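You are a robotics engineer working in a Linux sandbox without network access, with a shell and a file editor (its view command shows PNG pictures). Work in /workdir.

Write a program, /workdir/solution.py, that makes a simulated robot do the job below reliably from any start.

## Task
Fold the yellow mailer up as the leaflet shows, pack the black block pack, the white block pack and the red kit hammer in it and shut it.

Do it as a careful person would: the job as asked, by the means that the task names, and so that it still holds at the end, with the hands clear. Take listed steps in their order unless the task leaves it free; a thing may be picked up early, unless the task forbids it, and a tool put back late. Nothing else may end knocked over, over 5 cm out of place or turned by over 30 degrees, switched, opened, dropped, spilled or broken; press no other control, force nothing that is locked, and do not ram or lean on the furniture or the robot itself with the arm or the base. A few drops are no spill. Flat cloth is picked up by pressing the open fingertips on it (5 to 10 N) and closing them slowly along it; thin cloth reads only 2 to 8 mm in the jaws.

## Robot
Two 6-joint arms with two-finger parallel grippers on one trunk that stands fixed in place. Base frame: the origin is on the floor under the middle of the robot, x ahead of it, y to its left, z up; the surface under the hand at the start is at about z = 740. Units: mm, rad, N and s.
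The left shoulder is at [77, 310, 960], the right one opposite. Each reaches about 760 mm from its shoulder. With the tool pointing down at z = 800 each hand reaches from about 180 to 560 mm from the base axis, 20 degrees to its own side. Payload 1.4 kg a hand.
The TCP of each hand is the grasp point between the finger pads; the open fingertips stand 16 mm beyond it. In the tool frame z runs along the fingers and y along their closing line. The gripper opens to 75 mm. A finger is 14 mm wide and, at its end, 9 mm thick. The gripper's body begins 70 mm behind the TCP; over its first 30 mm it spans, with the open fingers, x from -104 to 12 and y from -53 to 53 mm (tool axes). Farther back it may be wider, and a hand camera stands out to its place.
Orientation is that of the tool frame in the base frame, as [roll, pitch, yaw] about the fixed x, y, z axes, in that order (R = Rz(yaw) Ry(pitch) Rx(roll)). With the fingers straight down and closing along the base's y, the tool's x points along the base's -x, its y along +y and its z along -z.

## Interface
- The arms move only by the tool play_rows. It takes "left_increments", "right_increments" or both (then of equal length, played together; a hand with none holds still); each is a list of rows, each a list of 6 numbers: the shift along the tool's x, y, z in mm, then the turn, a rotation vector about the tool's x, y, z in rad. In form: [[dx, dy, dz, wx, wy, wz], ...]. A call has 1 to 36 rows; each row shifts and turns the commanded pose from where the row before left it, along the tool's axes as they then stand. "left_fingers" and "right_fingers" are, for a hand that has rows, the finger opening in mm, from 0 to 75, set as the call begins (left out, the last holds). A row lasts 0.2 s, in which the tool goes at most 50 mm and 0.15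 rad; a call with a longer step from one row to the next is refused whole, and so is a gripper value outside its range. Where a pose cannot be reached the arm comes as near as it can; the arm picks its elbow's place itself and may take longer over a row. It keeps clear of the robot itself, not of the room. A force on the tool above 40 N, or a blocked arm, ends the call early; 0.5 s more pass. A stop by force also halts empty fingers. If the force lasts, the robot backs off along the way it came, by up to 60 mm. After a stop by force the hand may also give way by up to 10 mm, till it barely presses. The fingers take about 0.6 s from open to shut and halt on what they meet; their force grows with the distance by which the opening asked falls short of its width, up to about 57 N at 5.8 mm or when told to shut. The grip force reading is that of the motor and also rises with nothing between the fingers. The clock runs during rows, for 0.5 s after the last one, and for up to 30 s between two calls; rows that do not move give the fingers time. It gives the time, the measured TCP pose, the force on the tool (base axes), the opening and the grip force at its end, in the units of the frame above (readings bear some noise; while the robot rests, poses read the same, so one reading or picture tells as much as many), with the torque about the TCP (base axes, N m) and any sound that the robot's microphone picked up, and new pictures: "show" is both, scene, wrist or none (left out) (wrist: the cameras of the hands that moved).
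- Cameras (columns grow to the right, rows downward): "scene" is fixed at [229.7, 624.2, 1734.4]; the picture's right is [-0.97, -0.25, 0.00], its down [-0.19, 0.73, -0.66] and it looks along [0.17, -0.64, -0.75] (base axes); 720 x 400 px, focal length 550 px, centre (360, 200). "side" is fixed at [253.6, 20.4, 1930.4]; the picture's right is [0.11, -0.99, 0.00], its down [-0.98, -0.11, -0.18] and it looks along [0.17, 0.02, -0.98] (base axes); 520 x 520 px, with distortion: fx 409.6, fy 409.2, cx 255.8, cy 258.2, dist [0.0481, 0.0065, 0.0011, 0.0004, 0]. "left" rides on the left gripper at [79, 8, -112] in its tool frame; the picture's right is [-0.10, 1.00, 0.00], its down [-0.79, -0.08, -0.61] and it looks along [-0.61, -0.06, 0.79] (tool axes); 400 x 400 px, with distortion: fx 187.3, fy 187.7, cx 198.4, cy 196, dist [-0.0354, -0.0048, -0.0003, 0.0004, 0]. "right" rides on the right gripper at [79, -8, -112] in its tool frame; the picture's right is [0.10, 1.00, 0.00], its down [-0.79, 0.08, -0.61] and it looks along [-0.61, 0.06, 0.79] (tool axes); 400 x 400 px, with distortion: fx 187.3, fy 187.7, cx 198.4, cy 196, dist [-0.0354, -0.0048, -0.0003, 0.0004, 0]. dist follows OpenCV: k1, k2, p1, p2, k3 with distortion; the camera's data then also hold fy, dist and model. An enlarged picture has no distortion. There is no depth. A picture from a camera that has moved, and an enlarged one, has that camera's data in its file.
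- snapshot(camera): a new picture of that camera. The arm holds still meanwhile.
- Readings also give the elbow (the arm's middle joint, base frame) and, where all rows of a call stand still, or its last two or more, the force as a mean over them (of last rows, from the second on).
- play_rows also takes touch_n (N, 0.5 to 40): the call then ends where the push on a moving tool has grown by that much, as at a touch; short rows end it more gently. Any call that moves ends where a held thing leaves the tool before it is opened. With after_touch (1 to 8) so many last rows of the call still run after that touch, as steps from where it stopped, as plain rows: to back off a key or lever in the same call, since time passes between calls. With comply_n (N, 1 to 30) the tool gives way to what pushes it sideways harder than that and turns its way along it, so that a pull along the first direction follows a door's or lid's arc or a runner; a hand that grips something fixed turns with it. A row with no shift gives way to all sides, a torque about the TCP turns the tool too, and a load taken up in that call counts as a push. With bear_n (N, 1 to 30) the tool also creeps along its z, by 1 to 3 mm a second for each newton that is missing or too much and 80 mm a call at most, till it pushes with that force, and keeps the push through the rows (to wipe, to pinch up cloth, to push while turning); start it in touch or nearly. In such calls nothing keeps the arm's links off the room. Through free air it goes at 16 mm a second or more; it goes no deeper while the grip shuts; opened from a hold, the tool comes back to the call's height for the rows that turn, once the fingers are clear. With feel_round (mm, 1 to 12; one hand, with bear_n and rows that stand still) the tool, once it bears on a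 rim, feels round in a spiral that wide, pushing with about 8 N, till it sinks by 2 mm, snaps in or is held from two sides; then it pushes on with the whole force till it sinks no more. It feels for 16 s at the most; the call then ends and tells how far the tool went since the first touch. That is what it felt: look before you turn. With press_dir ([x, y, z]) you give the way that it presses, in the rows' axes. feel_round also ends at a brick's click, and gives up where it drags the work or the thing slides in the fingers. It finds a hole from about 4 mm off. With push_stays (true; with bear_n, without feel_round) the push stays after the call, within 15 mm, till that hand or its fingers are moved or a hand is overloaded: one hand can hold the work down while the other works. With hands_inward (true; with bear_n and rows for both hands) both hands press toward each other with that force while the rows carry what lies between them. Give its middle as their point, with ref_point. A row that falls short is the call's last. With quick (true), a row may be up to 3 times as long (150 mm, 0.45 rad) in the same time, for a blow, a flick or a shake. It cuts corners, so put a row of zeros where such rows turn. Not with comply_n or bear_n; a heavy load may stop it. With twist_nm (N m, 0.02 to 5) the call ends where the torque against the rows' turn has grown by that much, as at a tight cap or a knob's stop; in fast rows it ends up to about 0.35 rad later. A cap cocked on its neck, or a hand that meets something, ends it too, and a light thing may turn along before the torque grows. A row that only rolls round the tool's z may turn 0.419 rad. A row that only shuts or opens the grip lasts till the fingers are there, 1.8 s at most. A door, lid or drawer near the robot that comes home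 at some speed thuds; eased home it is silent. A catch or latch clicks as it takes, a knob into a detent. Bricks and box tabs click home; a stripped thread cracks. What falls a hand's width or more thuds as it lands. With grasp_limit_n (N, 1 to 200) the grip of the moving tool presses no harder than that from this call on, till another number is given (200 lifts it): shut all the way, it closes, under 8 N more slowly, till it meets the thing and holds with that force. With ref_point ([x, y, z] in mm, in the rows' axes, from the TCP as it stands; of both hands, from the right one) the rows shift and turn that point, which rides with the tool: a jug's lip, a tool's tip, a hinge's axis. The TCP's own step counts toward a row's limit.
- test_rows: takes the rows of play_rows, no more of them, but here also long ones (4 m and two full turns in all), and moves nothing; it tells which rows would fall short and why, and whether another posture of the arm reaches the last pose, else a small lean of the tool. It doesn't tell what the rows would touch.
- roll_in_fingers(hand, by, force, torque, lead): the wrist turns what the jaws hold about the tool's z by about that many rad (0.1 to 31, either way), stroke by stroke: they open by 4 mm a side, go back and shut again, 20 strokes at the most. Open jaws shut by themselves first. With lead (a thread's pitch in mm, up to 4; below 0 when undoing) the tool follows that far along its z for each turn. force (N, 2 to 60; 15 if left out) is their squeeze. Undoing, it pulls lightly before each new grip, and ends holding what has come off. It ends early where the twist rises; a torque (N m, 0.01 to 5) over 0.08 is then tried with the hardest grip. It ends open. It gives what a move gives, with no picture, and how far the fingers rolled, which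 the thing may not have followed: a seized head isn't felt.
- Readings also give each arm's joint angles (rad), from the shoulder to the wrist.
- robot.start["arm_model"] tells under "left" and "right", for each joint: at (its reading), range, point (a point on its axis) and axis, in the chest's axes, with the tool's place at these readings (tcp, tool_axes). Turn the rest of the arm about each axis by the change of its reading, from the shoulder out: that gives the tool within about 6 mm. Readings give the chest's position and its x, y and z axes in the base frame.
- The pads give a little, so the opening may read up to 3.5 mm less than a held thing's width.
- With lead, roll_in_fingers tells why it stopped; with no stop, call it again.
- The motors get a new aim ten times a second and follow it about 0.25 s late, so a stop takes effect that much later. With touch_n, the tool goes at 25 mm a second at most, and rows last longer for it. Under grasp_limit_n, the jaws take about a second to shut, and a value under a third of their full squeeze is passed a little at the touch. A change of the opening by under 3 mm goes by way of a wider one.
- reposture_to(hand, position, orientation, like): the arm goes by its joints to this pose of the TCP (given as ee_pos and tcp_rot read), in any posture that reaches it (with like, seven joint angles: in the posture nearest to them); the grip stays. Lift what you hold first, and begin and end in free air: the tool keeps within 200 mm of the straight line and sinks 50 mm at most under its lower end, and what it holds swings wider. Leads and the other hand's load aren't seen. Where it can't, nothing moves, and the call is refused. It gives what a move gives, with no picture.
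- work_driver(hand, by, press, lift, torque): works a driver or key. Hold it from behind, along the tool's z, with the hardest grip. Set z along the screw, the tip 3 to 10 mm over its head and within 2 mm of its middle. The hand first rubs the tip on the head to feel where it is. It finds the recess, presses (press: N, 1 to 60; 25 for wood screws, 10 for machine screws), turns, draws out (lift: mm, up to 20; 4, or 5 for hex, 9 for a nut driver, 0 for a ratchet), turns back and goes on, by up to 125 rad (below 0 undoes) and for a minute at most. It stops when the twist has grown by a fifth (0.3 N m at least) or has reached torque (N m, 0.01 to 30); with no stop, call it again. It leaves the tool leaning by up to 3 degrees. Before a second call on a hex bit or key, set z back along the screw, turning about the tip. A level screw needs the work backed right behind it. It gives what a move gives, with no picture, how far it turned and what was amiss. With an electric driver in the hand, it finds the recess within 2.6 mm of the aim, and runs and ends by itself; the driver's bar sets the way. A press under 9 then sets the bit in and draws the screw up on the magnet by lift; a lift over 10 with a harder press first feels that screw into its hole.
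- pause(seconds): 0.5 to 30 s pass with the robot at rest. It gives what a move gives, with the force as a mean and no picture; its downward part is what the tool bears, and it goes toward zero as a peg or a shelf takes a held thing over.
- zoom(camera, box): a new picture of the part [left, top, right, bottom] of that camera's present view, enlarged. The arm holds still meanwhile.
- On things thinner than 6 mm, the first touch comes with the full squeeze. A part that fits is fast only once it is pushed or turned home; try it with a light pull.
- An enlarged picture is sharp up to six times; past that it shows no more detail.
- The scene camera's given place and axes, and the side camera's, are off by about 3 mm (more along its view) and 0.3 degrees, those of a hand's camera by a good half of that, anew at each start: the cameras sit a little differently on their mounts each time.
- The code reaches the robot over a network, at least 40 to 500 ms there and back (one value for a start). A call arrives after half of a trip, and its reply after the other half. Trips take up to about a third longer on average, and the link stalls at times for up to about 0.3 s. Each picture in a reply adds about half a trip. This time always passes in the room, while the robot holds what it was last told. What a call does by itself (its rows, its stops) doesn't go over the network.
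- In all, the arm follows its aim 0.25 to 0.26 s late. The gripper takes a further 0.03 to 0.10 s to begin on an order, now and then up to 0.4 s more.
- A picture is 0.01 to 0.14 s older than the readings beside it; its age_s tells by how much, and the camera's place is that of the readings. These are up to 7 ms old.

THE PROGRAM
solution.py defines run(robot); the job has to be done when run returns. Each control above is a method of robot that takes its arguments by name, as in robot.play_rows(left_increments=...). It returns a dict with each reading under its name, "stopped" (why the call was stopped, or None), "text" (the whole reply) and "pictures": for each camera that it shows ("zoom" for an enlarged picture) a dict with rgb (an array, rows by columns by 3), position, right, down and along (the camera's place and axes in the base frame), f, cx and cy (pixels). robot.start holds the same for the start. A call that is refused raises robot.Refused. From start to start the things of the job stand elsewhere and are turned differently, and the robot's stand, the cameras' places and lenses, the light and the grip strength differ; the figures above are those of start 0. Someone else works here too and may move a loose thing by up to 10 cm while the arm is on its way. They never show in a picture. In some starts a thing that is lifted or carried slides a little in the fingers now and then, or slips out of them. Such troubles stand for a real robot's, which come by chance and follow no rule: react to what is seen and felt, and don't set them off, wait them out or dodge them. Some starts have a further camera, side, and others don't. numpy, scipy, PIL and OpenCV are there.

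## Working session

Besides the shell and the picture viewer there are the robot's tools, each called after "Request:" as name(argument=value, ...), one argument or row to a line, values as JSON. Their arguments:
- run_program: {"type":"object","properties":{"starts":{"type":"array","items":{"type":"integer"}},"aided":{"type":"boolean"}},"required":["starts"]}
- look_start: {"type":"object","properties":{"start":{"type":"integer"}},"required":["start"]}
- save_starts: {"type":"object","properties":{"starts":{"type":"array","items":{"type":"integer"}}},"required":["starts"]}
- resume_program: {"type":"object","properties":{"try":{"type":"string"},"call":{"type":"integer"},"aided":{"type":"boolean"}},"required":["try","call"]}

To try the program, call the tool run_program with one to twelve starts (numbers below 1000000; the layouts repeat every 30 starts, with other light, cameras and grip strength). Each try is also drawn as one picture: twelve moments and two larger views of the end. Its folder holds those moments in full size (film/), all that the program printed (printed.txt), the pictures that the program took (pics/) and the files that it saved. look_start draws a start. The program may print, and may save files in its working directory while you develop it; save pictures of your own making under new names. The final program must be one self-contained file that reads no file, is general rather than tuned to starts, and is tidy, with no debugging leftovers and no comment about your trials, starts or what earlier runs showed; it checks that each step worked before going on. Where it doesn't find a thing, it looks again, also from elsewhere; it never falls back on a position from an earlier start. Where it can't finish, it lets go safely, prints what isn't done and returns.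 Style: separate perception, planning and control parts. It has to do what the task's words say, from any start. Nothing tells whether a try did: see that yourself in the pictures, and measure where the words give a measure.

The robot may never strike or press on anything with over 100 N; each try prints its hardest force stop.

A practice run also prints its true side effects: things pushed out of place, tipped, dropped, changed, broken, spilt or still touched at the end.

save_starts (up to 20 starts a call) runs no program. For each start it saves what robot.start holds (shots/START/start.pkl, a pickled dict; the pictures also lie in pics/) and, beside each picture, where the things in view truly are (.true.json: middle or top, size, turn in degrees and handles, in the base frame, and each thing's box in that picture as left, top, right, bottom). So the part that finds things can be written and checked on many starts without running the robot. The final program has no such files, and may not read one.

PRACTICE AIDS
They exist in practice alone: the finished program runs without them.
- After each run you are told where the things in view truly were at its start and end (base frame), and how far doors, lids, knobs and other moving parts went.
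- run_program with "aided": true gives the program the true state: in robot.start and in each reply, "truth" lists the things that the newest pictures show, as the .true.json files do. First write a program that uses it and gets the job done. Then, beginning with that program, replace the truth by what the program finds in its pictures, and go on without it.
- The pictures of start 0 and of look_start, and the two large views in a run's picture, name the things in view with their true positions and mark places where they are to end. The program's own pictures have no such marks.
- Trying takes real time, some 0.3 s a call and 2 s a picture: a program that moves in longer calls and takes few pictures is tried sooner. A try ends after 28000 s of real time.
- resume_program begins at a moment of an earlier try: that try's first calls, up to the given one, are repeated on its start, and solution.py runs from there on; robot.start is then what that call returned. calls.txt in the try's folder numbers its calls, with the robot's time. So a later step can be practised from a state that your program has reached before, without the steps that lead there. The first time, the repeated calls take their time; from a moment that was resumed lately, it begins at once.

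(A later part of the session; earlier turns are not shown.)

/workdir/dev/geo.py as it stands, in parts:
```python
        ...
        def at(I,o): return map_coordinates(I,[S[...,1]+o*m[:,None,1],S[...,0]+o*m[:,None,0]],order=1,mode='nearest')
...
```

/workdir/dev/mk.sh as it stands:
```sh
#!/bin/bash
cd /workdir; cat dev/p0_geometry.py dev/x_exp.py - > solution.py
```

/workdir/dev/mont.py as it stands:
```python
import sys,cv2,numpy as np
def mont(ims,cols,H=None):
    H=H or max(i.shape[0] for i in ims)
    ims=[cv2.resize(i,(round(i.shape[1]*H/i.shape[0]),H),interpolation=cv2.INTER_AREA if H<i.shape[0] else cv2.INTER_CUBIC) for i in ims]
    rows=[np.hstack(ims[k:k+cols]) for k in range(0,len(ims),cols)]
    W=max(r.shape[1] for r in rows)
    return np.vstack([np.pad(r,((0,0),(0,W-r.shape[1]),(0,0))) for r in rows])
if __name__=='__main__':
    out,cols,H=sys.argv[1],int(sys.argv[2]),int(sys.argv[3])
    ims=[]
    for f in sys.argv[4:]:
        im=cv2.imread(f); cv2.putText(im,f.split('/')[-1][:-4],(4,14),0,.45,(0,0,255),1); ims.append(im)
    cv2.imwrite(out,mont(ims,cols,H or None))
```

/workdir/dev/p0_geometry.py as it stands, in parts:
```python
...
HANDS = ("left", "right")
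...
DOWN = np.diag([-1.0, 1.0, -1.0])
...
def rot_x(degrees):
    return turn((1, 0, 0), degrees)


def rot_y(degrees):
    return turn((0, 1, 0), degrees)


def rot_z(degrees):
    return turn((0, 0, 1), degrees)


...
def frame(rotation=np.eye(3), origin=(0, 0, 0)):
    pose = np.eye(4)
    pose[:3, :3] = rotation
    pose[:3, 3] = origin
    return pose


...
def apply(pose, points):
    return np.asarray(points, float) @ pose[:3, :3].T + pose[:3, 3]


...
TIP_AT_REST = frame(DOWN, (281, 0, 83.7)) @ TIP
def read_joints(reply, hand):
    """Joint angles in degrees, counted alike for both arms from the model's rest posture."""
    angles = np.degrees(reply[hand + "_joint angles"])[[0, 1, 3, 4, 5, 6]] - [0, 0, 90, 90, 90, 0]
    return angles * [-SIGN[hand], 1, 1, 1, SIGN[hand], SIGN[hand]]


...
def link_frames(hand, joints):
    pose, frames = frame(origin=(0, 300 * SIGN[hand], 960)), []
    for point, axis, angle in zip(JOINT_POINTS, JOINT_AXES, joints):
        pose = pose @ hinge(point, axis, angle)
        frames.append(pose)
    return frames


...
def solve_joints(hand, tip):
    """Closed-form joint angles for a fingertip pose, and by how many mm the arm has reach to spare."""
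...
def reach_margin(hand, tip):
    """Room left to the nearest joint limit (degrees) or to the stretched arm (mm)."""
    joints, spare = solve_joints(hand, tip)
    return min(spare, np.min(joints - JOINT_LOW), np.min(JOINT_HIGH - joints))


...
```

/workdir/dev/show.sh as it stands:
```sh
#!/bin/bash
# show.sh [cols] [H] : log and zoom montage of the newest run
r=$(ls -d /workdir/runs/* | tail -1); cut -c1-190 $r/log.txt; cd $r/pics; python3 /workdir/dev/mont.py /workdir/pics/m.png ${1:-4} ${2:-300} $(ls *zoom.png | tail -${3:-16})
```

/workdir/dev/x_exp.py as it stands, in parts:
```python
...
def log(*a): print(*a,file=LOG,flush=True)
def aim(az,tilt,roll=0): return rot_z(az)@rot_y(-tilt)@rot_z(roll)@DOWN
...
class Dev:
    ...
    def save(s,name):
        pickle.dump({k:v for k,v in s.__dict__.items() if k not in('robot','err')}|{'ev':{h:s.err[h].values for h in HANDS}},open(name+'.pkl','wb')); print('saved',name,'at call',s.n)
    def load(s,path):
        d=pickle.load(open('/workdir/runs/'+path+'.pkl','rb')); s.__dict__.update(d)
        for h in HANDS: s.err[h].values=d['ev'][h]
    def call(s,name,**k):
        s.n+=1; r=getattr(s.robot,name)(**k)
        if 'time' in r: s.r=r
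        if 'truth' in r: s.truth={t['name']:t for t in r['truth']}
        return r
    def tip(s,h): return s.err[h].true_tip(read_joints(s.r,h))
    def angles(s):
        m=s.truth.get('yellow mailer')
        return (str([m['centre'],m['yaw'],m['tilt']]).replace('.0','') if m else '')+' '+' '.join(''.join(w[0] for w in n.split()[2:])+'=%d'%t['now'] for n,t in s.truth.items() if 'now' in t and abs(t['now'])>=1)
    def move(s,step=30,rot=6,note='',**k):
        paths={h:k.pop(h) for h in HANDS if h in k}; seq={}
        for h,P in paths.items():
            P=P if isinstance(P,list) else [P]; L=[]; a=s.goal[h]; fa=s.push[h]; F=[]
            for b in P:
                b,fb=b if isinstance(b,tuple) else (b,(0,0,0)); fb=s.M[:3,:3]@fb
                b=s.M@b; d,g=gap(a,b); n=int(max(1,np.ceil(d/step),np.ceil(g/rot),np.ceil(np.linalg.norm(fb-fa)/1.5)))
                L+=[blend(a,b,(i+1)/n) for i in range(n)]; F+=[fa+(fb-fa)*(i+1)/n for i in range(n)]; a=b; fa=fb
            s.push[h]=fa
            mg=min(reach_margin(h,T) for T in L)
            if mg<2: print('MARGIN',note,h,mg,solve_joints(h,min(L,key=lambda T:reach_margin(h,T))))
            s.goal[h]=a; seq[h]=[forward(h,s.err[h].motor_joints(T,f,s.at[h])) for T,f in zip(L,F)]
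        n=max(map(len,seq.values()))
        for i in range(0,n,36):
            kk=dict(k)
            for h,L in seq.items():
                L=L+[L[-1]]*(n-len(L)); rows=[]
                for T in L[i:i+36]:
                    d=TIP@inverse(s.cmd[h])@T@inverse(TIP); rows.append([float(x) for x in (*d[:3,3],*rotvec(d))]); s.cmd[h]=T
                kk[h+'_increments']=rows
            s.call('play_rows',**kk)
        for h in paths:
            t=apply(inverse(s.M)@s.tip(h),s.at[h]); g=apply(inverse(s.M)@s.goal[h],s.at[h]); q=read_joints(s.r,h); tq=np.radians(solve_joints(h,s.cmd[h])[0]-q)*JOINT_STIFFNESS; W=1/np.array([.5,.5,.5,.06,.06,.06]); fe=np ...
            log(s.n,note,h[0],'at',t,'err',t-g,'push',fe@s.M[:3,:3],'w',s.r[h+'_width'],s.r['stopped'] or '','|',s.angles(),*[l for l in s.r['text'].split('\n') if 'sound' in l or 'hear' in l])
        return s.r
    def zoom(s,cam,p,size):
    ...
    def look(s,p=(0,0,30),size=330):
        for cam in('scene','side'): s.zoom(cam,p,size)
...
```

```bash
cd /workdir; dev/show.sh 4 260
```

```text
27  l at [ 0.9 42.  16.2] err [0.9 2.  1.2] push [ 0.9 -0.6 -1. ] w 0.0  | [[382, -214, 741], -98, 0] 
28 press l at [-0.  44.5  3.9] err [-0.   4.5 -2.1] push [  0.1  -0.3 -10.1] w 0.0  | [[382, -214, 741], -98, 0] 
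--- 3 4
29  r at [   0.8 -262.1   16. ] err [ 0.8 -0.1  4. ] push [-0.2 -0.4 -2.2] w 75.1  | [[382, -214, 741], -98, 0] 
30 down r at [   1.1 -261.7    4.8] err [1.1 0.3 1.8] push [-0.1 -0.3 -1.8] w 75.1  | [[382, -214, 741], -98, 0] 
31 in r at [  -0.4 -255.7    3.3] err [-0.4 -0.7  0.3] push [ 0.3  3.7 -1.1] w 75.1  | [[382, -214, 741], -98, 0] 
32 up r at [  -0.5 -256.     4.1] err [-0.5 -1.   1.1] push [0.3 3.7 0.7] w 75.1  | [[382, -214, 741], -98, 0] 
33 up r at [  -0.5 -255.6    9.9] err [-0.5 -0.6 -0.1] push [0.2 3.8 1.5] w 75.1  | [[382, -214, 741], -98, 0] row=1
34 up r at [  -5.6 -239.2   21.5] err [-5.6 14.8 -3.5] push [0.4 0.9 1.7] w 75.1  | [[382, -214, 741], -98, 0] riw=1
37  r at [  -0.9 -267.9   37.1] err [-0.9  2.1 -2.9] push [ 0.1 -0.1  1.3] w 75.1  | [[382, -214, 741], -98, 0] riw=1
--- 3 8
38  r at [   1.8 -261.5   15.6] err [1.8 0.5 3.6] push [-0.2 -0.6 -2.2] w 75.1  | [[382, -214, 741], -98, 0] riw=1
39 down r at [   0.2 -261.     3.8] err [0.2 1.  0.8] push [ 0.1 -0.4 -1.4] w 75.1  | [[382, -214, 741], -98, 0] riw=1
40 in r at [  -1.3 -253.5    2.5] err [-1.3  1.5 -0.5] push [ 0.3  6.9 -0.8] w 75.1  | [[383, -213, 741], -98, 0] 
41 up r at [  -1.1 -253.2    3.2] err [-1.1  1.8  0.2] push [0.3 7.  0.9] w 75.1  | [[383, -212, 741], -98, 0] 
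42 up r at [  -1.4 -252.3    8. ] err [-1.4  2.7 -2. ] push [0.2 7.2 2.2] w 75.1  | [[383, -212, 741], -98, 0] row=2
43 up r at [  -0.9 -249.6   24.7] err [-0.9  4.4 -0.3] push [0.3 6.9 0.4] w 75.1  | [[383, -212, 741], -98, 0] riw=6 rwt=6 row=3
46  r at [  -1.2 -266.7   38.3] err [-1.2  3.3 -1.7] push [ 0.3 -0.2  0.4] w 75.1  | [[383, -212, 741], -98, 0] 
--- -4 8
47  r at [   3.1 -261.5   14.5] err [3.1 0.5 2.5] push [ 0.1 -1.  -1.9] w 75.1  | [[383, -212, 741], -98, 0] 
48 down r at [   2.5 -261.3    8.3] err [2.5 0.7 5.3] push [ 0.  -1.4 -4.2] w 75.1  | [[383, -212, 741], -98, 0] 
49 in r at [   1.7 -235.7    4.3] err [ 1.7 19.3  1.3] push [-0.3  3.2 -4.4] w 75.1  | [[383, -212, 741], -98, 0] 
50 up r at [   2.1 -235.     5. ] err [ 2.1 20.   2. ] push [-0.4  2.8 -2.7] w 75.1  | [[383, -212, 741], -98, 0] 
51 up r at [  -5.3 -223.2    5.4] err [-5.3 31.8 -4.6] push [ 0.2  1.  -0. ] w 75.1  | [[383, -212, 741], -98, 0] 
52 up r at [  -7.  -217.9   17.9] err [-7.  36.1 -7.1] push [0.2 0.3 0.8] w 75.1  | [[383, -212, 741], -98, 0] 
55  r at [  -1.5 -267.8   37.3] err [-1.5  2.2 -2.7] push [ 0.2 -0.3  1.1] w 75.1  | [[383, -212, 741], -98, 0] 
--- 35 6
56  r at [   0.7 -263.6   13.5] err [ 0.7 -1.6  1.5] push [-0.2  0.3 -0.8] w 75.1  | [[383, -212, 741], -98, 0] 
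57 down r at [   0.2 -264.3    7.3] err [ 0.2 -2.3  4.3] push [ 0.1  0.8 -2.8] w 75.0  | [[383, -212, 741], -98, 0] 
58 in r at [  -0.1 -248.8    7.8] err [-0.1  6.2  4.8] push [ 0.2  5.1 -2.8] w 75.1  | [[383, -212, 741], -98, 0] 
59 up r at [  -0.8 -247.9    9. ] err [-0.8  7.1  6. ] push [ 0.   5.1 -0.8] w 75.1  | [[383, -212, 741], -98, 0] 
60 up r at [  -9.  -224.5   20.4] err [-9.  30.5 10.4] push [0.5 0.8 0.2] w 75.1  | [[383, -212, 741], -98, 0] 
61 up r at [ -10.5 -221.1   34.1] err [-10.5  32.9   9.1] push [ 0.6 -0.2  0.6] w 75.1  | [[383, -212, 741], -98, 0] 
64  r at [  -0.7 -266.5   39.6] err [-0.7  3.5 -0.4] push [ 0.4 -0.6  0.3] w 75.1  | [[383, -212, 741], -98, 0] 
--- 55 6
65  r at [   0.3 -269.3   31.8] err [ 0.3 -7.3 19.8] push [-0.8  6.  -5.4] w 75.1  | [[383, -212, 741], -98, 0] 
66 down r at [   1.7 -270.2   21.5] err [ 1.7 -8.2 18.5] push [-0.8  5.9 -6. ] w 75.1  | [[383, -212, 741], -98, 0] 
67 in r at [  -3.1 -239.4   27.8] err [-3.1 15.6 24.8] push [-0.6  6.1 -4.4] w 75.1  | [[383, -212, 741], -98, 0] 
68 up r at [  -6.4 -234.2   30.1] err [-6.4 20.8 27.1] push [-0.6  4.7 -1.5] w 75.1  | [[383, -212, 741], -98, 0] 
69 up r at [  -5.4 -233.8   36.1] err [-5.4 21.2 26.1] push [-0.8  4.5 -1.1] w 75.1  | [[383, -212, 741], -98, 0] 
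70 up r at [  -5.3 -231.9   47. ] err [-5.3 22.1 22. ] push [-1.1  3.6  0.2] w 75.1  | [[383, -212, 741], -98, 0] 
73  r at [  -3.8 -269.4   48.4] err [-3.8  0.6  8.4] push [-1.4  2.9  0.9] w 75.1  | [[383, -212, 741], -98, 0] 
```

View /workdir/pics/m.png

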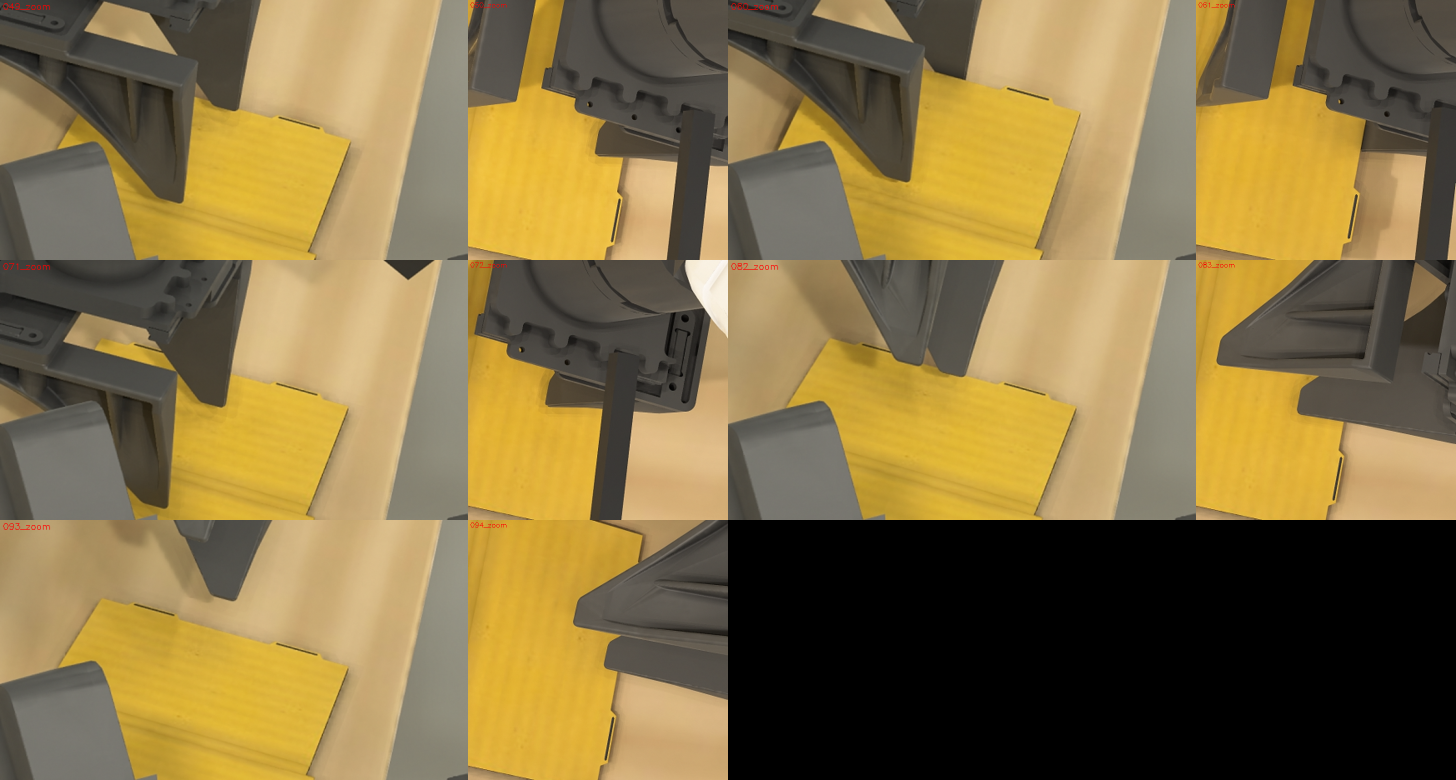

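```bash
cd /workdir
dev/mk.sh <<'E'
def run(robot):
    d=Dev(robot); d.load('008_start0/held')
    RL=aim(-45,40,0)
    d.move(left=[frame(RL,(0,40,30)),frame(RL,(40,80,20)),frame(RL,(40,80,4)),(frame(RL,(40,80,4)),(0,0,-10))],step=8,note='press')
    d.at['right']=np.array([0,-37.5,0])
    RR=rot_y(-3)@rot_z(-90)@DOWN   # tool y along +u
    v=40
    def P(u,z,R=RR): return frame(R,(u,v,z))@frame(origin=(0,37.5,0))
    d.move(right=[P(-100,120),P(-150,30),P(-145,12)],right_fingers=75)
    d.move(right=[P(-145,3),(P(-145,3),(0,0,-.7))],step=4,note='down')
    f=7
    d.move(right=[(P(-137.7,3),(f,0,-.7))]*2,step=3,note='in')
    def arc(a0,a1,low,f):
        W=[]
        for a in np.linspace(a0,a1,max(2,int((a1-a0)/5)+1)):
            c,s=np.cos(np.radians(a)),np.sin(np.radians(a)); W.append((P(-66.5-71.2*c,71.2*s+3-low),(f*c+s,0,-f*s*.6+1.2)))
        return W
    for a in (15,30,45,60):
        d.move(right=arc(a-15,a,0,f),step=4,note='arc%d'%a)
    d.look((-60,0,40),250)
    d.move(right=[P(-125,65),P(-155,55)],note='free',step=10); d.call('pause',seconds=3); log(d.angles())
    d.look((-60,0,40),250)
    d.save('f60')
E
```

```text
(no output)
```

Request:
resume_program(
  try="008_start0",
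  call=28,
  aided=true,
)

```text
start 0: the program ran to its end; ended at 96 s after 14 calls; force stops 0; side effects: kitbox is still touched; picture: runs/009_start0/film.png
truly, at the start (base frame, mm): yellow mailer middle [382.0, -214.0, 741.0], turned -98.0 degrees; black block pack middle [414.0, 159.0, 756.0], turned -121.0 degrees; yellow mailer inside top [386.0, -214.0, 743.0], turned -98.0 degrees; white block pack middle [490.0, 122.0, 756.0], turned -118.0 degrees; red kit hammer middle [605.0, 65.0, 756.0], turned -26.0 degrees; black two-by-six brick middle [374.0, 441.0, 746.0], turned -91.0 degrees; black two-by-six brick middle [324.0, 438.0, 746.0], turned 92.0 degrees; yellow two-by-two brick middle [423.0, 453.0, 746.0], turned 95.0 degrees; white base plate middle [380.0, 579.0, 742.0], turned -88.0 degrees; black two-by-four brick middle [426.0, 395.0, 746.0], turned 86.0 degrees; yellow mailer front wall middle [282.0, -200.0, 741.0], turned to 0.0 degrees (shut 90.0, open 0.0); black two-by-four brick middle [374.0, 364.0, 746.0], turned 88.0 degrees; black two-by-four brick middle [324.0, 362.0, 746.0], turned -90.0 degrees; yellow mailer left front ear middle [302.0, -66.0, 741.0], turned to -0.0 degrees (shut 90.0, open 0.0); yellow mailer left outer wall middle [403.0, -71.0, 741.0], turned to 0.0 degrees (shut 90.0, open 0.0); black two-by-four brick middle [420.0, 329.0, 746.0], turned -88.0 degrees
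truly, at the end (base frame, mm): yellow mailer middle [381.0, -212.0, 741.0], turned -98.0 degrees; black block pack middle [414.0, 159.0, 756.0], turned -121.0 degrees; yellow mailer inside top [385.0, -213.0, 743.0], turned -98.0 degrees; white block pack middle [490.0, 122.0, 756.0], turned -118.0 degrees; red kit hammer middle [605.0, 65.0, 756.0], turned -26.0 degrees; yellow mailer left outer wall middle [401.0, -69.0, 741.0], turned to 0.0 degrees (shut 90.0, open 0.0); yellow mailer left back ear middle [500.0, -93.0, 741.0], turned to 0.0 degrees (shut 90.0, open 0.0); yellow mailer left wall top middle [407.0, -31.0, 742.0], turned to -0.0 degrees (shut 90.0, open 0.0); yellow mailer back wall middle [482.0, -226.0, 741.0], turned to 0.0 degrees (shut 90.0, open 0.0); yellow mailer left inner wall middle [412.0, 7.0, 742.0], turned to -0.0 degrees (shut 90.0, open 0.0); yellow mailer left front ear middle [300.0, -64.0, 742.0], turned to 0.0 degrees (shut 90.0, open 0.0); yellow mailer front wall middle [280.0, -198.0, 742.0], turned to 0.0 degrees (shut 90.0, open 0.0); yellow mailer left lid wing middle [600.0, -118.0, 742.0], turned to 0.0 degrees (shut 90.0, open 0.0); yellow mailer lid middle [581.0, -241.0, 742.0], turned to -0.0 degrees (shut 90.0, open 0.0); yellow mailer right back ear middle [462.0, -360.0, 742.0], turned to 0.0 degrees (shut 90.0, open 0.0); yellow mailer right outer wall middle [361.0, -355.0, 742.0], turned to -0.0 degrees (shut 90.0, open 0.0)
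truly, parts that move: yellow mailer front wall turns from 90 (shut) to 0 (open) degrees: 0 at the start, 0 to 0 on the way, 0 at the end; yellow mailer left front ear turns from 90 (shut) to 0 (open) degrees: -0 at the start, -0 to -0 on the way, 0 at the end; yellow mailer left outer wall turns from 90 (shut) to 0 (open) degrees: 0 at the start, 0 to 0 on the way, 0 at the end; yellow mailer right inner wall turns from 90 (shut) to 0 (open) degrees: 0 at the start, 0 to 0 on the way, 0 at the end; yellow mailer right wall top turns from 90 (shut) to 0 (open) degrees: 0 at the start, 0 to 0 on the way, 0 at the end; yellow mailer right outer wall turns from 90 (shut) to 0 (open) degrees: 0 at the start, 0 to 0 on the way, -0 at the end; yellow mailer right front ear turns from 90 (shut) to 0 (open) degrees: -0 at the start, -0 to -0 on the way, -0 at the end; yellow mailer right back ear turns from 90 (shut) to 0 (open) degrees: 0 at the start, 0 to 0 on the way, 0 at the end
MARGIN  right -6.2446546810714665 (array([  26.3,    8.4,   55.4,  -66.3,   -1.7, -124.2]), np.float64(304.58145344623915))
MARGIN down right -5.536682161032715 (array([  25.6,   14. ,   55.8,  -72.3,   -1.7, -123.5]), np.float64(306.3442621193219))
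MARGIN in right -5.334807180180519 (array([  25.4,   15.6,   55.9,  -74. ,   -1.6, -123.3]), np.float64(306.4172737505671))
MARGIN arc15 right -4.548417157010007 (array([  24.6,   16.4,   54.7,  -73.6,   -1.6, -122.5]), np.float64(301.63873182038037))
MARGIN arc30 right -4.231364818043986 (array([  24.3,   12.5,   53.2,  -68.2,   -1.6, -122.2]), np.float64(295.4137308201555))
MARGIN arc45 right -3.3328862382316373 (array([  23.4,   10. ,   50.5,  -63. ,   -1.6, -121.3]), np.float64(284.5255701668163))
MARGIN arc60 right -1.9931676608363063 (array([  22. ,    9.1,   46.9,  -58.6,   -1.5, -120. ]), np.float64(270.28139436573014))
MARGIN free right -6.979295486671916 (array([  27. ,    2.3,   54. ,  -58.8,   -1.7, -125. ]), np.float64(298.98292367790566))
saved f60 at call 42
```

```bash
cd /workdir; dev/show.sh 4 260
```

```text
29 press l at [36.5 82.9  2.6] err [-3.5  2.9 -1.4] push [  0.6  -0.6 -10.8] w 0.0  | [[381, -212, 741], -98, 0] 
30  r at [-96.9  29.3 123.6] err [ 48.1 -10.7 111.6] push [   4.8   40.2 -114.5] w 75.1  | [[381, -212, 741], -98, 0] 
31 down r at [-95.2  32.3 118.1] err [ 49.8  -7.7 115.1] push [   5.5   42.9 -119.4] w 75.1  | [[381, -212, 741], -98, 0] 
32 in r at [-65.2  37.6 118.8] err [ 72.5  -2.4 115.8] push [  19.8   40.1 -107.4] w 75.1  | [[381, -212, 741], -98, 0] 
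33 arc15 r at [-54.8  40.8 137. ] err [ 80.5   0.8 115.6] push [ 20.5  37.3 -95.6] w 75.1  | [[381, -212, 741], -98, 0] 
34 arc30 r at [-50.7  37.  153.1] err [ 77.5  -3.  114.5] push [ 19.2  33.9 -89.3] w 75.1  | [[381, -212, 741], -98, 0] 
35 arc45 r at [-47.2  33.6 165.2] err [ 69.7  -6.4 111.8] push [ 16.3  30.4 -83.6] w 75.1  | [[381, -212, 741], -98, 0] 
36 arc60 r at [-41.8  31.5 172.8] err [ 60.3  -8.5 108.1] push [ 13.   27.1 -78. ] w 75.1  | [[381, -212, 741], -98, 0] 
39 free r at [-129.4   17.4  168.7] err [ 25.6 -22.6 113.7] push [  -3.5   37.  -115.2] w 75.1  | [[381, -212, 741], -98, 0] 
[[381, -212, 741], -98, 0] 
```

```bash
cd /workdir; python3 - <<'E'
s=open('dev/x_exp.py').read()
s=s.replace("""        if 'time' in r: s.r=r
""","""        if 'time' in r:
            s.r=r
            for l in r['text'].split('\\n'):
                if not l.startswith(('time:','left_','right_','chest ','left joints allow','right joints allow')): log('   TEXT',l)
""").replace(""",*[l for l in s.r['text'].split('\\n') if 'sound' in l or 'hear' in l])""",")")
s=s.replace("print('MARGIN',note,h,mg,solve_joints(h,min(L,key=lambda T:reach_margin(h,T))))","log('   MARGIN',note,h,round(mg),solve_joints(h,min(L,key=lambda T:reach_margin(h,T)))[0])")
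open('dev/x_exp.py','w').write(s)
E
dev/mk.sh <<'E'
def run(robot):
    d=Dev(robot); d.load('008_start0/held')
    RL=aim(-45,40,0)
    d.move(left=[frame(RL,(0,42,5)),frame(RL,(0,42,30)),frame(RL,(50,90,20)),frame(RL,(50,90,4)),(frame(RL,(50,90,4)),(0,0,-10))],step=8,note='press')
    d.at['right']=np.array([0,37.5,0])
    RR=rot_y(-3)@rot_z(90)@DOWN   # tool y along -u
    v=20
    def P(u,z,R=RR): return frame(R,(u,v,z))@frame(origin=(0,-37.5,0))
    d.move(right=[P(-150,120),P(-150,30),P(-145,12)],right_fingers=75)
    d.move(right=[P(-145,3),(P(-145,3),(0,0,-.7))],step=4,note='down')
    f=7
    d.move(right=[(P(-137.7,3),(f,0,-.7))]*2,step=3,note='in')
    def arc(a0,a1,low,f):
        W=[]
        for a in np.linspace(a0,a1,max(2,int((a1-a0)/5)+1)):
            c,s=np.cos(np.radians(a)),np.sin(np.radians(a)); W.append((P(-66.5-71.2*c,71.2*s+3-low),(f*c+s,0,-f*s*.6+1.2)))
        return W
    for a in (15,30,45,60):
        d.move(right=arc(a-15,a,0,f),step=4,note='arc%d'%a)
    d.look((-60,0,40),250)
    d.move(right=[P(-125,65),P(-155,55)],note='free',step=10); d.call('pause',seconds=3); log(d.angles())
    d.look((-60,0,40),250)
    d.save('f60')
E
```

```text
(no output)
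```

Request:
resume_program(
  try="008_start0",
  call=28,
  aided=true,
)

```text
start 0: the program ran to its end; ended at 96 s after 14 calls; force stops 0; side effects: kitbox is still touched; picture: runs/010_start0/film.png
truly, at the start (base frame, mm): yellow mailer middle [382.0, -214.0, 741.0], turned -98.0 degrees; black block pack middle [414.0, 159.0, 756.0], turned -121.0 degrees; yellow mailer inside top [386.0, -214.0, 743.0], turned -98.0 degrees; white block pack middle [490.0, 122.0, 756.0], turned -118.0 degrees; red kit hammer middle [605.0, 65.0, 756.0], turned -26.0 degrees; black two-by-six brick middle [374.0, 441.0, 746.0], turned -91.0 degrees; black two-by-six brick middle [324.0, 438.0, 746.0], turned 92.0 degrees; yellow two-by-two brick middle [423.0, 453.0, 746.0], turned 95.0 degrees; white base plate middle [380.0, 579.0, 742.0], turned -88.0 degrees; black two-by-four brick middle [426.0, 395.0, 746.0], turned 86.0 degrees; yellow mailer front wall middle [282.0, -200.0, 741.0], turned to 0.0 degrees (shut 90.0, open 0.0); black two-by-four brick middle [374.0, 364.0, 746.0], turned 88.0 degrees; black two-by-four brick middle [324.0, 362.0, 746.0], turned -90.0 degrees; yellow mailer left front ear middle [302.0, -66.0, 741.0], turned to -0.0 degrees (shut 90.0, open 0.0); yellow mailer left outer wall middle [403.0, -71.0, 741.0], turned to 0.0 degrees (shut 90.0, open 0.0); black two-by-four brick middle [420.0, 329.0, 746.0], turned -88.0 degrees
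truly, at the end (base frame, mm): yellow mailer middle [382.0, -214.0, 741.0], turned -98.0 degrees; black block pack middle [414.0, 159.0, 756.0], turned -121.0 degrees; yellow mailer inside top [386.0, -214.0, 743.0], turned -98.0 degrees; white block pack middle [490.0, 122.0, 756.0], turned -118.0 degrees; red kit hammer middle [605.0, 65.0, 756.0], turned -26.0 degrees; yellow mailer left outer wall middle [403.0, -71.0, 742.0], turned to 0.0 degrees (shut 90.0, open 0.0); yellow mailer left back ear middle [501.0, -94.0, 742.0], turned to 0.0 degrees (shut 90.0, open 0.0); yellow mailer left wall top middle [408.0, -33.0, 742.0], turned to -0.0 degrees (shut 90.0, open 0.0); yellow mailer front wall middle [282.0, -199.0, 742.0], turned to -0.0 degrees (shut 90.0, open 0.0); yellow mailer back wall middle [484.0, -228.0, 742.0], turned to 0.0 degrees (shut 90.0, open 0.0); yellow mailer left inner wall middle [414.0, 5.0, 742.0], turned to -0.0 degrees (shut 90.0, open 0.0); yellow mailer left front ear middle [302.0, -66.0, 742.0], turned to 0.0 degrees (shut 90.0, open 0.0); yellow mailer left lid wing middle [601.0, -120.0, 742.0], turned to 0.0 degrees (shut 90.0, open 0.0); yellow mailer right front ear middle [264.0, -333.0, 742.0], turned to -0.0 degrees (shut 90.0, open 0.0); yellow mailer lid middle [583.0, -242.0, 742.0], turned to -0.0 degrees (shut 90.0, open 0.0); yellow mailer right outer wall middle [362.0, -356.0, 742.0], turned to -0.0 degrees (shut 90.0, open 0.0)
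truly, parts that move: yellow mailer front wall turns from 90 (shut) to 0 (open) degrees: 0 at the start, 0 to 0 on the way, -0 at the end; yellow mailer left front ear turns from 90 (shut) to 0 (open) degrees: -0 at the start, -0 to -0 on the way, 0 at the end; yellow mailer left outer wall turns from 90 (shut) to 0 (open) degrees: 0 at the start, 0 to 0 on the way, 0 at the end; yellow mailer right inner wall turns from 90 (shut) to 0 (open) degrees: 0 at the start, 0 to 0 on the way, -0 at the end; yellow mailer right wall top turns from 90 (shut) to 0 (open) degrees: 0 at the start, 0 to 0 on the way, 0 at the end; yellow mailer right outer wall turns from 90 (shut) to 0 (open) degrees: 0 at the start, 0 to 0 on the way, -0 at the end; yellow mailer right front ear turns from 90 (shut) to 0 (open) degrees: -0 at the start, -0 to -0 on the way, -0 at the end; yellow mailer right back ear turns from 90 (shut) to 0 (open) degrees: 0 at the start, 0 to 0 on the way, 0 at the end
saved f60 at call 42
```

```bash
cd /workdir; dev/show.sh 4 260
```

```text
29 press l at [47.6 93.9  2.1] err [-2.4  3.9 -1.9] push [ -0.2   0.  -10.1] w 0.0  | [[382, -214, 741], -98, 0] 
   TEXT right hand out of reach, approached as far as the arm can: row 17 (row 17: the arm would meet the other arm; short by 25.0 mm and 0.0 rad)
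   TEXT the right forearm leant on something, up to 16 N
30  r at [-127.1   45.7   70.9] err [17.9 25.7 58.9] push [  3.3   1.3 -56.9] w 75.1  | [[382, -214, 741], -98, 0] 
   TEXT right hand out of reach, approached as far as the arm can: row 3 (row 3: the arm would meet the other arm; short by 3.0 mm and 0.0 rad)
   TEXT the right forearm leant on something, up to 16 N
31 down r at [-126.2   46.6   69.9] err [18.8 26.6 66.9] push [  4.2   2.1 -65.6] w 75.1  | [[382, -214, 741], -98, 0] 
   TEXT right hand out of reach, approached as far as the arm can: row 3 (row 3: the arm would meet the other arm; short by 7.0 mm and 0.017 rad)
   TEXT the right forearm leant on something, up to 17 N
32 in r at [-114.1   43.1   69.5] err [23.6 23.1 66.5] push [ 11.8   1.5 -61.6] w 75.1  | [[382, -214, 741], -98, 0] 
   TEXT right hand out of reach, approached as far as the arm can: row 5 (row 5: the arm would meet the other arm; short by 4.0 mm and 0.0 rad)
   TEXT the right forearm leant on something, up to 15 N
33 arc15 r at [-114.2   43.    70.3] err [21.1 23.  48.9] push [  9.2   0.3 -43.4] w 75.1  | [[382, -214, 741], -98, 0] 
   TEXT the right forearm leant on something, up to 12 N
34 arc30 r at [-116.6   29.7   74.6] err [11.5  9.7 36. ] push [  7.1  -0.3 -31.7] w 75.1  | [[382, -214, 741], -98, 0] 
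   TEXT the right forearm leant on something, up to 8 N
35 arc45 r at [-113.2   24.1   80.3] err [ 3.7  4.1 27. ] push [  5.7  -0.4 -23.5] w 75.1  | [[382, -214, 741], -98, 0] 
   TEXT the right forearm leant on something, up to 4 N
36 arc60 r at [-112.7   20.4   86.8] err [-10.6   0.4  22.1] push [  5.   -0.5 -19.1] w 75.0  | [[382, -214, 741], -98, 0] 
39 free r at [-193.3   10.4   85.1] err [-38.3  -9.6  30.1] push [  2.2  -1.  -26.1] w 75.1  | [[382, -214, 741], -98, 0] 
[[382, -214, 741], -98, 0] 
```

View /workdir/pics/m.png

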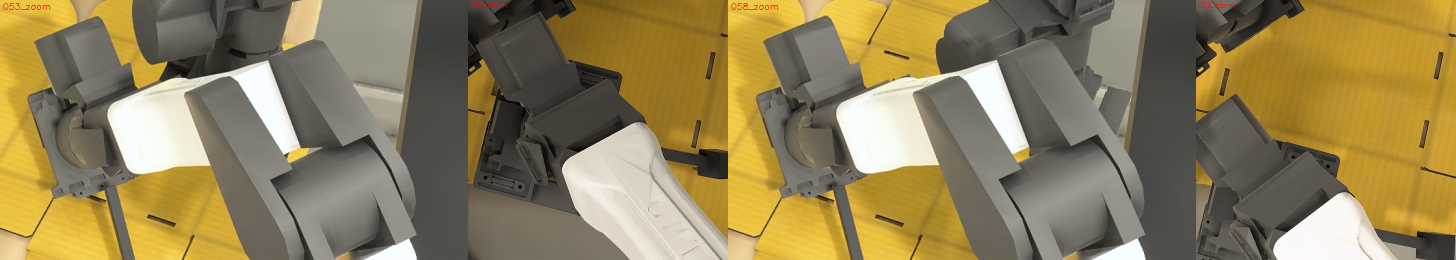

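```bash
cd /workdir
cat >> dev/p0_geometry.py <<'E'

def _chain(a, b, count, radius):
    return [(*p, radius) for p in np.linspace(a, b, count)]


ARM_BALLS = {
    1: np.array(_chain((80, 0, 40), (80, 0, 264), 5, 45)),
    2: np.array(_chain((110, 0, 315), (325, 0, 324), 7, 40)),
    3: np.array(_chain((365, 0, 250), (405, 0, 250), 2, 36) + [(365, 0, 295, 34)]),
}
BODY_BALLS = np.array(
    _chain((-44, 0, -112), (-44, 0, -190), 4, 32)
    + [(x, y, -85, 16) for x in (-88, -60, -32, -4) for y in (-32, 0, 32)]
    + _chain((10, 0, -135), (65, 0, -135), 4, 9) + [(88, 0, -134, 19), (-86, 0, -108, 20)])
FINGER_BALLS = np.array(
    [(-3, 4, -2, 4.5), (3, 4, -2, 4.5), (-13, 5, -13, 5), (2, 5, -13, 5), (-23, 6, -24, 6), (-10, 6, -24, 6),
     (2, 6, -24, 6), (-35, 9, -39, 9), (-17, 9, -39, 9), (0, 9, -39, 9), (-52, 12, -59, 12), (-28, 12, -58, 12),
     (-2, 12, -58, 12), (-72, 13, -71, 12), (-90, 13, -75, 12), (-45, 14, -76, 14), (-4, 14, -76, 14)], float)


def hand_balls(opening):
    """Spheres (x, y, z, radius) that cover a gripper, in the fingertips' frame."""
    finger = FINGER_BALLS + (0, opening / 2, 0, 0)
    return np.vstack([finger, finger * (1, -1, 1, 1), BODY_BALLS])


def arm_balls(hand, joints, opening):
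    frames = link_frames(hand, joints)
    parts = [(frames[-1] @ TIP_AT_REST, hand_balls(opening))] + [(frames[i], b) for i, b in ARM_BALLS.items()]
    return np.vstack([np.c_[apply(pose, balls[:, :3]), balls[:, 3]] for pose, balls in parts])


def ball_gap(a, b):
    return (np.linalg.norm(a[:, None, :3] - b[None, :, :3], axis=2) - a[:, None, 3] - b[None, :, 3]).min()

E
python3 - <<'E'
s=open('dev/x_exp.py').read()
s=s.replace("""        n=max(map(len,seq.values()))
""","""        n=max(map(len,seq.values()))
        wd={h:k.get(h+'_fingers',s.r[h+'_width']) for h in HANDS}; gp=[]
        for i in range(n):
            B=[arm_balls(h,solve_joints(h,seq[h][min(i,len(seq[h])-1)] if h in seq else s.cmd[h])[0],wd[h]) for h in HANDS]
            B2=[B[j] if h in seq else arm_balls(h,read_joints(s.r,h),wd[h]) for j,h in enumerate(HANDS)]
            gp.append(min(ball_gap(*B),ball_gap(*B2)))
        if min(gp)<25: log('   ARMGAP',note,round(min(gp)))
""")
open('dev/x_exp.py','w').write(s)
E
dev/mk.sh <<'E'
def run(robot):
    d=Dev(robot); d.load('008_start0/held')
    RL=aim(-45,40,0); RL2=aim(-45,30,-60)
    d.move(left=[frame(RL,(0,42,5)),frame(RL,(0,42,40)),frame(RL2,(30,95,30)),frame(RL2,(30,95,4)),(frame(RL2,(30,95,4)),(0,0,-7))],step=8,note='press')
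    d.at['right']=np.array([0,37.5,0])
    RR=rot_y(-3)@rot_z(90)@DOWN   # tool y along -u
    v=-80
    def P(u,z,R=RR): return frame(R,(u,v,z))@frame(origin=(0,-37.5,0))
    d.move(right=[P(-150,120),P(-150,30),P(-145,12)],right_fingers=75)
    d.move(right=[P(-145,2)],step=4,note='down')
    f=6
    d.move(right=[(P(-137.7,2),(f,0,-.7))]*2,step=3,note='in')
    def arc(a0,a1,low,f):
        W=[]
        for a in np.linspace(a0,a1,max(2,int((a1-a0)/5)+1)):
            c,s=np.cos(np.radians(a)),np.sin(np.radians(a)); W.append((P(-66.5-71.2*c,71.2*s+3-low),(f*c+s,0,-f*s*.6+1.2)))
        return W
    for a in (15,30,45,60):
        d.move(right=arc(a-15,a,0,f),step=4,note='arc%d'%a)
    d.look((-60,0,40),250)
    d.move(right=[P(-125,65),P(-155,55)],note='free',step=10); d.call('pause',seconds=3); log(d.angles())
    d.look((-60,0,40),250)
    d.save('f60')
E
```

```text
(no output)
```

Request:
resume_program(
  try="008_start0",
  call=28,
  aided=true,
)

```text
start 0: the program ran to its end; ended at 98 s after 14 calls; force stops 0; side effects: kitbox is still touched; picture: runs/011_start0/film.png
truly, at the start (base frame, mm): yellow mailer middle [382.0, -214.0, 741.0], turned -98.0 degrees; black block pack middle [414.0, 159.0, 756.0], turned -121.0 degrees; yellow mailer inside top [386.0, -214.0, 743.0], turned -98.0 degrees; white block pack middle [490.0, 122.0, 756.0], turned -118.0 degrees; red kit hammer middle [605.0, 65.0, 756.0], turned -26.0 degrees; black two-by-six brick middle [374.0, 441.0, 746.0], turned -91.0 degrees; black two-by-six brick middle [324.0, 438.0, 746.0], turned 92.0 degrees; yellow two-by-two brick middle [423.0, 453.0, 746.0], turned 95.0 degrees; white base plate middle [380.0, 579.0, 742.0], turned -88.0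 degrees; black two-by-four brick middle [426.0, 395.0, 746.0], turned 86.0 degrees; yellow mailer front wall middle [282.0, -200.0, 741.0], turned to 0.0 degrees (shut 90.0, open 0.0); black two-by-four brick middle [374.0, 364.0, 746.0], turned 88.0 degrees; black two-by-four brick middle [324.0, 362.0, 746.0], turned -90.0 degrees; yellow mailer left front ear middle [302.0, -66.0, 741.0], turned to -0.0 degrees (shut 90.0, open 0.0); yellow mailer left outer wall middle [403.0, -71.0, 741.0], turned to 0.0 degrees (shut 90.0, open 0.0); black two-by-four brick middle [420.0, 329.0, 746.0], turned -88.0 degrees
truly, at the end (base frame, mm): yellow mailer middle [407.0, -218.0, 741.0], turned -87.0 degrees; black block pack middle [414.0, 159.0, 756.0], turned -121.0 degrees; yellow mailer inside top [411.0, -217.0, 743.0], turned -87.0 degrees; white block pack middle [490.0, 122.0, 756.0], turned -118.0 degrees; red kit hammer middle [605.0, 65.0, 756.0], turned -26.0 degrees; yellow mailer left outer wall middle [400.0, -74.0, 742.0], turned to 0.0 degrees (shut 90.0, open 0.0); yellow mailer left wall top middle [398.0, -35.0, 742.0], turned to -0.0 degrees (shut 90.0, open 0.0); yellow mailer left back ear middle [501.0, -78.0, 742.0], turned to 0.1 degrees (shut 90.0, open 0.0); yellow mailer front wall middle [305.0, -222.0, 742.0], turned to 0.0 degrees (shut 90.0, open 0.0); yellow mailer right front ear middle [312.0, -357.0, 742.0], turned to 0.0 degrees (shut 90.0, open 0.0); yellow mailer left inner wall middle [396.0, 3.0, 742.0], turned to -0.0 degrees (shut 90.0, open 0.0); yellow mailer left front ear middle [300.0, -87.0, 742.0], turned to 0.0 degrees (shut 90.0, open 0.0); yellow mailer back wall middle [509.0, -213.0, 741.0], turned to 0.0 degrees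 (shut 90.0, open 0.0); yellow mailer left lid wing middle [604.0, -84.0, 742.0], turned to 0.0 degrees (shut 90.0, open 0.0); yellow mailer right outer wall middle [413.0, -361.0, 742.0], turned to 0.0 degrees (shut 90.0, open 0.0); yellow mailer lid middle [609.0, -208.0, 742.0], turned to -0.0 degrees (shut 90.0, open 0.0)
truly, parts that move: yellow mailer front wall turns from 90 (shut) to 0 (open) degrees: 0 at the start, 0 to 0 on the way, 0 at the end; yellow mailer left front ear turns from 90 (shut) to 0 (open) degrees: -0 at the start, -0 to -0 on the way, 0 at the end; yellow mailer left outer wall turns from 90 (shut) to 0 (open) degrees: 0 at the start, 0 to 0 on the way, 0 at the end; yellow mailer right inner wall turns from 90 (shut) to 0 (open) degrees: 0 at the start, 0 to 0 on the way, -0 at the end; yellow mailer right wall top turns from 90 (shut) to 0 (open) degrees: 0 at the start, 0 to 0 on the way, 0 at the end; yellow mailer right outer wall turns from 90 (shut) to 0 (open) degrees: 0 at the start, 0 to 0 on the way, 0 at the end; yellow mailer right front ear turns from 90 (shut) to 0 (open) degrees: -0 at the start, -0 to -0 on the way, 0 at the end; yellow mailer right back ear turns from 90 (shut) to 0 (open) degrees: 0 at the start, 0 to 0 on the way, 0 at the end
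saved f60 at call 42
```

```bash
cd /workdir; dev/show.sh 4 260
```

```text
29 press l at [26.5 95.4  2.9] err [-3.5  0.4 -1.1] push [ 0.6  0.  -7.3] w 0.0  | [[382, -214, 741], -98, 0] 
   ARMGAP  16
30  r at [-144.7  -77.2   13. ] err [0.3 2.8 1. ] push [ 0.1 -0.7 -2.4] w 75.1  | [[382, -214, 741], -98, 0] 
   ARMGAP down 16
31 down r at [-143.3  -77.9    2.7] err [1.7 2.1 0.7] push [ 0.1 -0.5 -1.9] w 75.1  | [[382, -214, 741], -98, 0] 
   ARMGAP in -3
32 in r at [-100.2  -72.4    5.5] err [37.5  7.6  3.5] push [ 2.2  0.4 -1.7] w 75.1  | [[407, -218, 741], -87, 0] 
   ARMGAP arc15 -2
33 arc15 r at [-83.6 -66.9  27.3] err [51.7 13.1  5.9] push [ 0.1 -0.   0.3] w 75.1  | [[407, -218, 741], -87, 0] 
   ARMGAP arc30 3
34 arc30 r at [-80.1 -69.3  42.4] err [48.  10.7  3.8] push [-0.3  0.1  2.2] w 75.1  | [[407, -218, 741], -87, 0] 
   ARMGAP arc45 8
35 arc45 r at [-75.2 -70.2  56.6] err [41.6  9.8  3.3] push [-0.   0.1  0.4] w 75.1  | [[407, -218, 741], -87, 0] 
   ARMGAP arc60 14
36 arc60 r at [-69.7 -71.2  67. ] err [32.4  8.8  2.3] push [ 0.  -0.3 -0.9] w 75.1  | [[407, -218, 741], -87, 0] 
   ARMGAP free 17
39 free r at [-154.5  -79.9   56.1] err [0.5 0.1 1.1] push [ 0.1 -0.2 -1.8] w 75.1  | [[407, -218, 741], -87, 0] 
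[[407, -218, 741], -87, 0] 
```

View /workdir/pics/m.png

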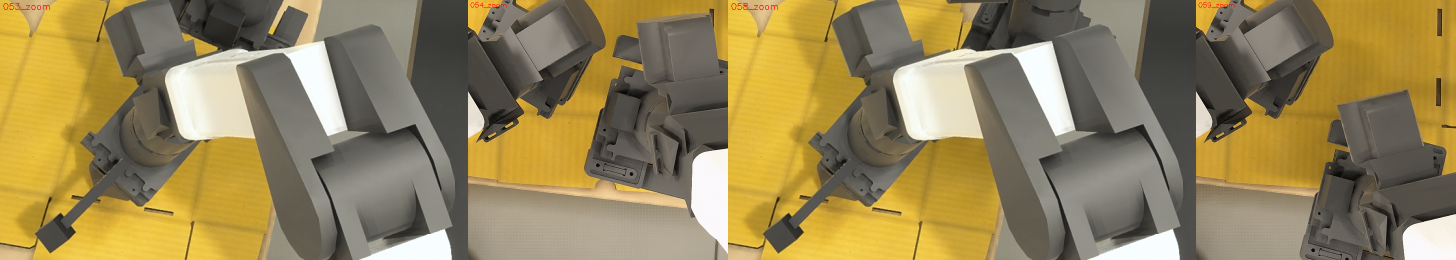

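```bash
cd /workdir
dev/mk.sh <<'E'
def run(robot):
    d=Dev(robot); d.load('008_start0/held')
    RL=aim(-45,40,0); RL2=aim(-40,45,0)
    d.move(left=[frame(RL,(0,42,5)),frame(RL,(0,42,40)),frame(RL2,(95,90,30)),frame(RL2,(95,90,4)),(frame(RL2,(95,90,4)),(0,0,-8))],step=8,note='press')
    d.at['right']=np.array([0,-37.5,0])
    RR=rot_x(3)@DOWN
    def P(v,z,R=RR): return frame(R,(95,v,z))@frame(origin=(0,37.5,0))
    d.move(right=[P(-200,120),P(-180,30),P(-174,12)],right_fingers=75)
    d.move(right=[P(-174,3),(P(-174,3),(0,0,-.7))],step=4,note='down')
    f=6
    d.move(right=[(P(-167.5,3),(0,f,-.7))]*2,step=3,note='in')
    def arc(a0,a1,low,f,up=1.2):
        W=[]
        for a in np.linspace(a0,a1,max(2,int((a1-a0)/5)+1)):
            c,s=np.cos(np.radians(a)),np.sin(np.radians(a)); W.append((P(-106-61.5*c,61.5*s+3-low),(0,f*c+s,-f*s*.8+up)))
        return W
    for a in (15,30,45):
        d.move(right=arc(a-15,a,0,f),step=4,note='arc%d'%a)
    d.look((95,-110,40),200)
    d.move(right=[P(-152,46),P(-180,40)],note='free',step=10); d.call('pause',seconds=3); log(d.angles())
    d.save('e45')
    a0=d.truth['yellow mailer right back ear']['now']; z0=61.5*np.sin(np.radians(a0))
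    low=max(0,z0-4)
    d.move(right=[P(-180,z0+3-low)]+arc(a0,a0+1,low,3,0),step=5,note='again')
    d.move(right=arc(a0,60,low,3,.5),step=5,note='arc')
    d.move(right=[P(-109,40)],step=5,note='90')
    d.look((95,-110,40),200)
    d.move(right=[P(-180,40)],note='free',step=10); d.call('pause',seconds=3); log(d.angles())
    d.move(right=[P(-150,15),P(-110,40),P(-88,40)],step=6,note='120')
    d.move(right=[P(-180,40)],note='free',step=10); d.call('pause',seconds=3); log(d.angles())
    d.move(right=[P(-110,40),P(-88,40),P(-65,25)],step=6,note='150')
    d.move(right=[P(-88,40),P(-180,40)],note='free',step=10); d.call('pause',seconds=3); log(d.angles())
    d.move(right=[P(-110,40),P(-88,40),P(-65,25),P(-62,8)],step=6,note='180')
    d.move(right=[P(-65,25),P(-88,40),P(-180,40)],note='free',step=10); d.call('pause',seconds=3); log(d.angles())
    d.call('pause',seconds=20); log(d.angles())
    d.look((95,-110,40),200)
E
```

```text
(no output)
```

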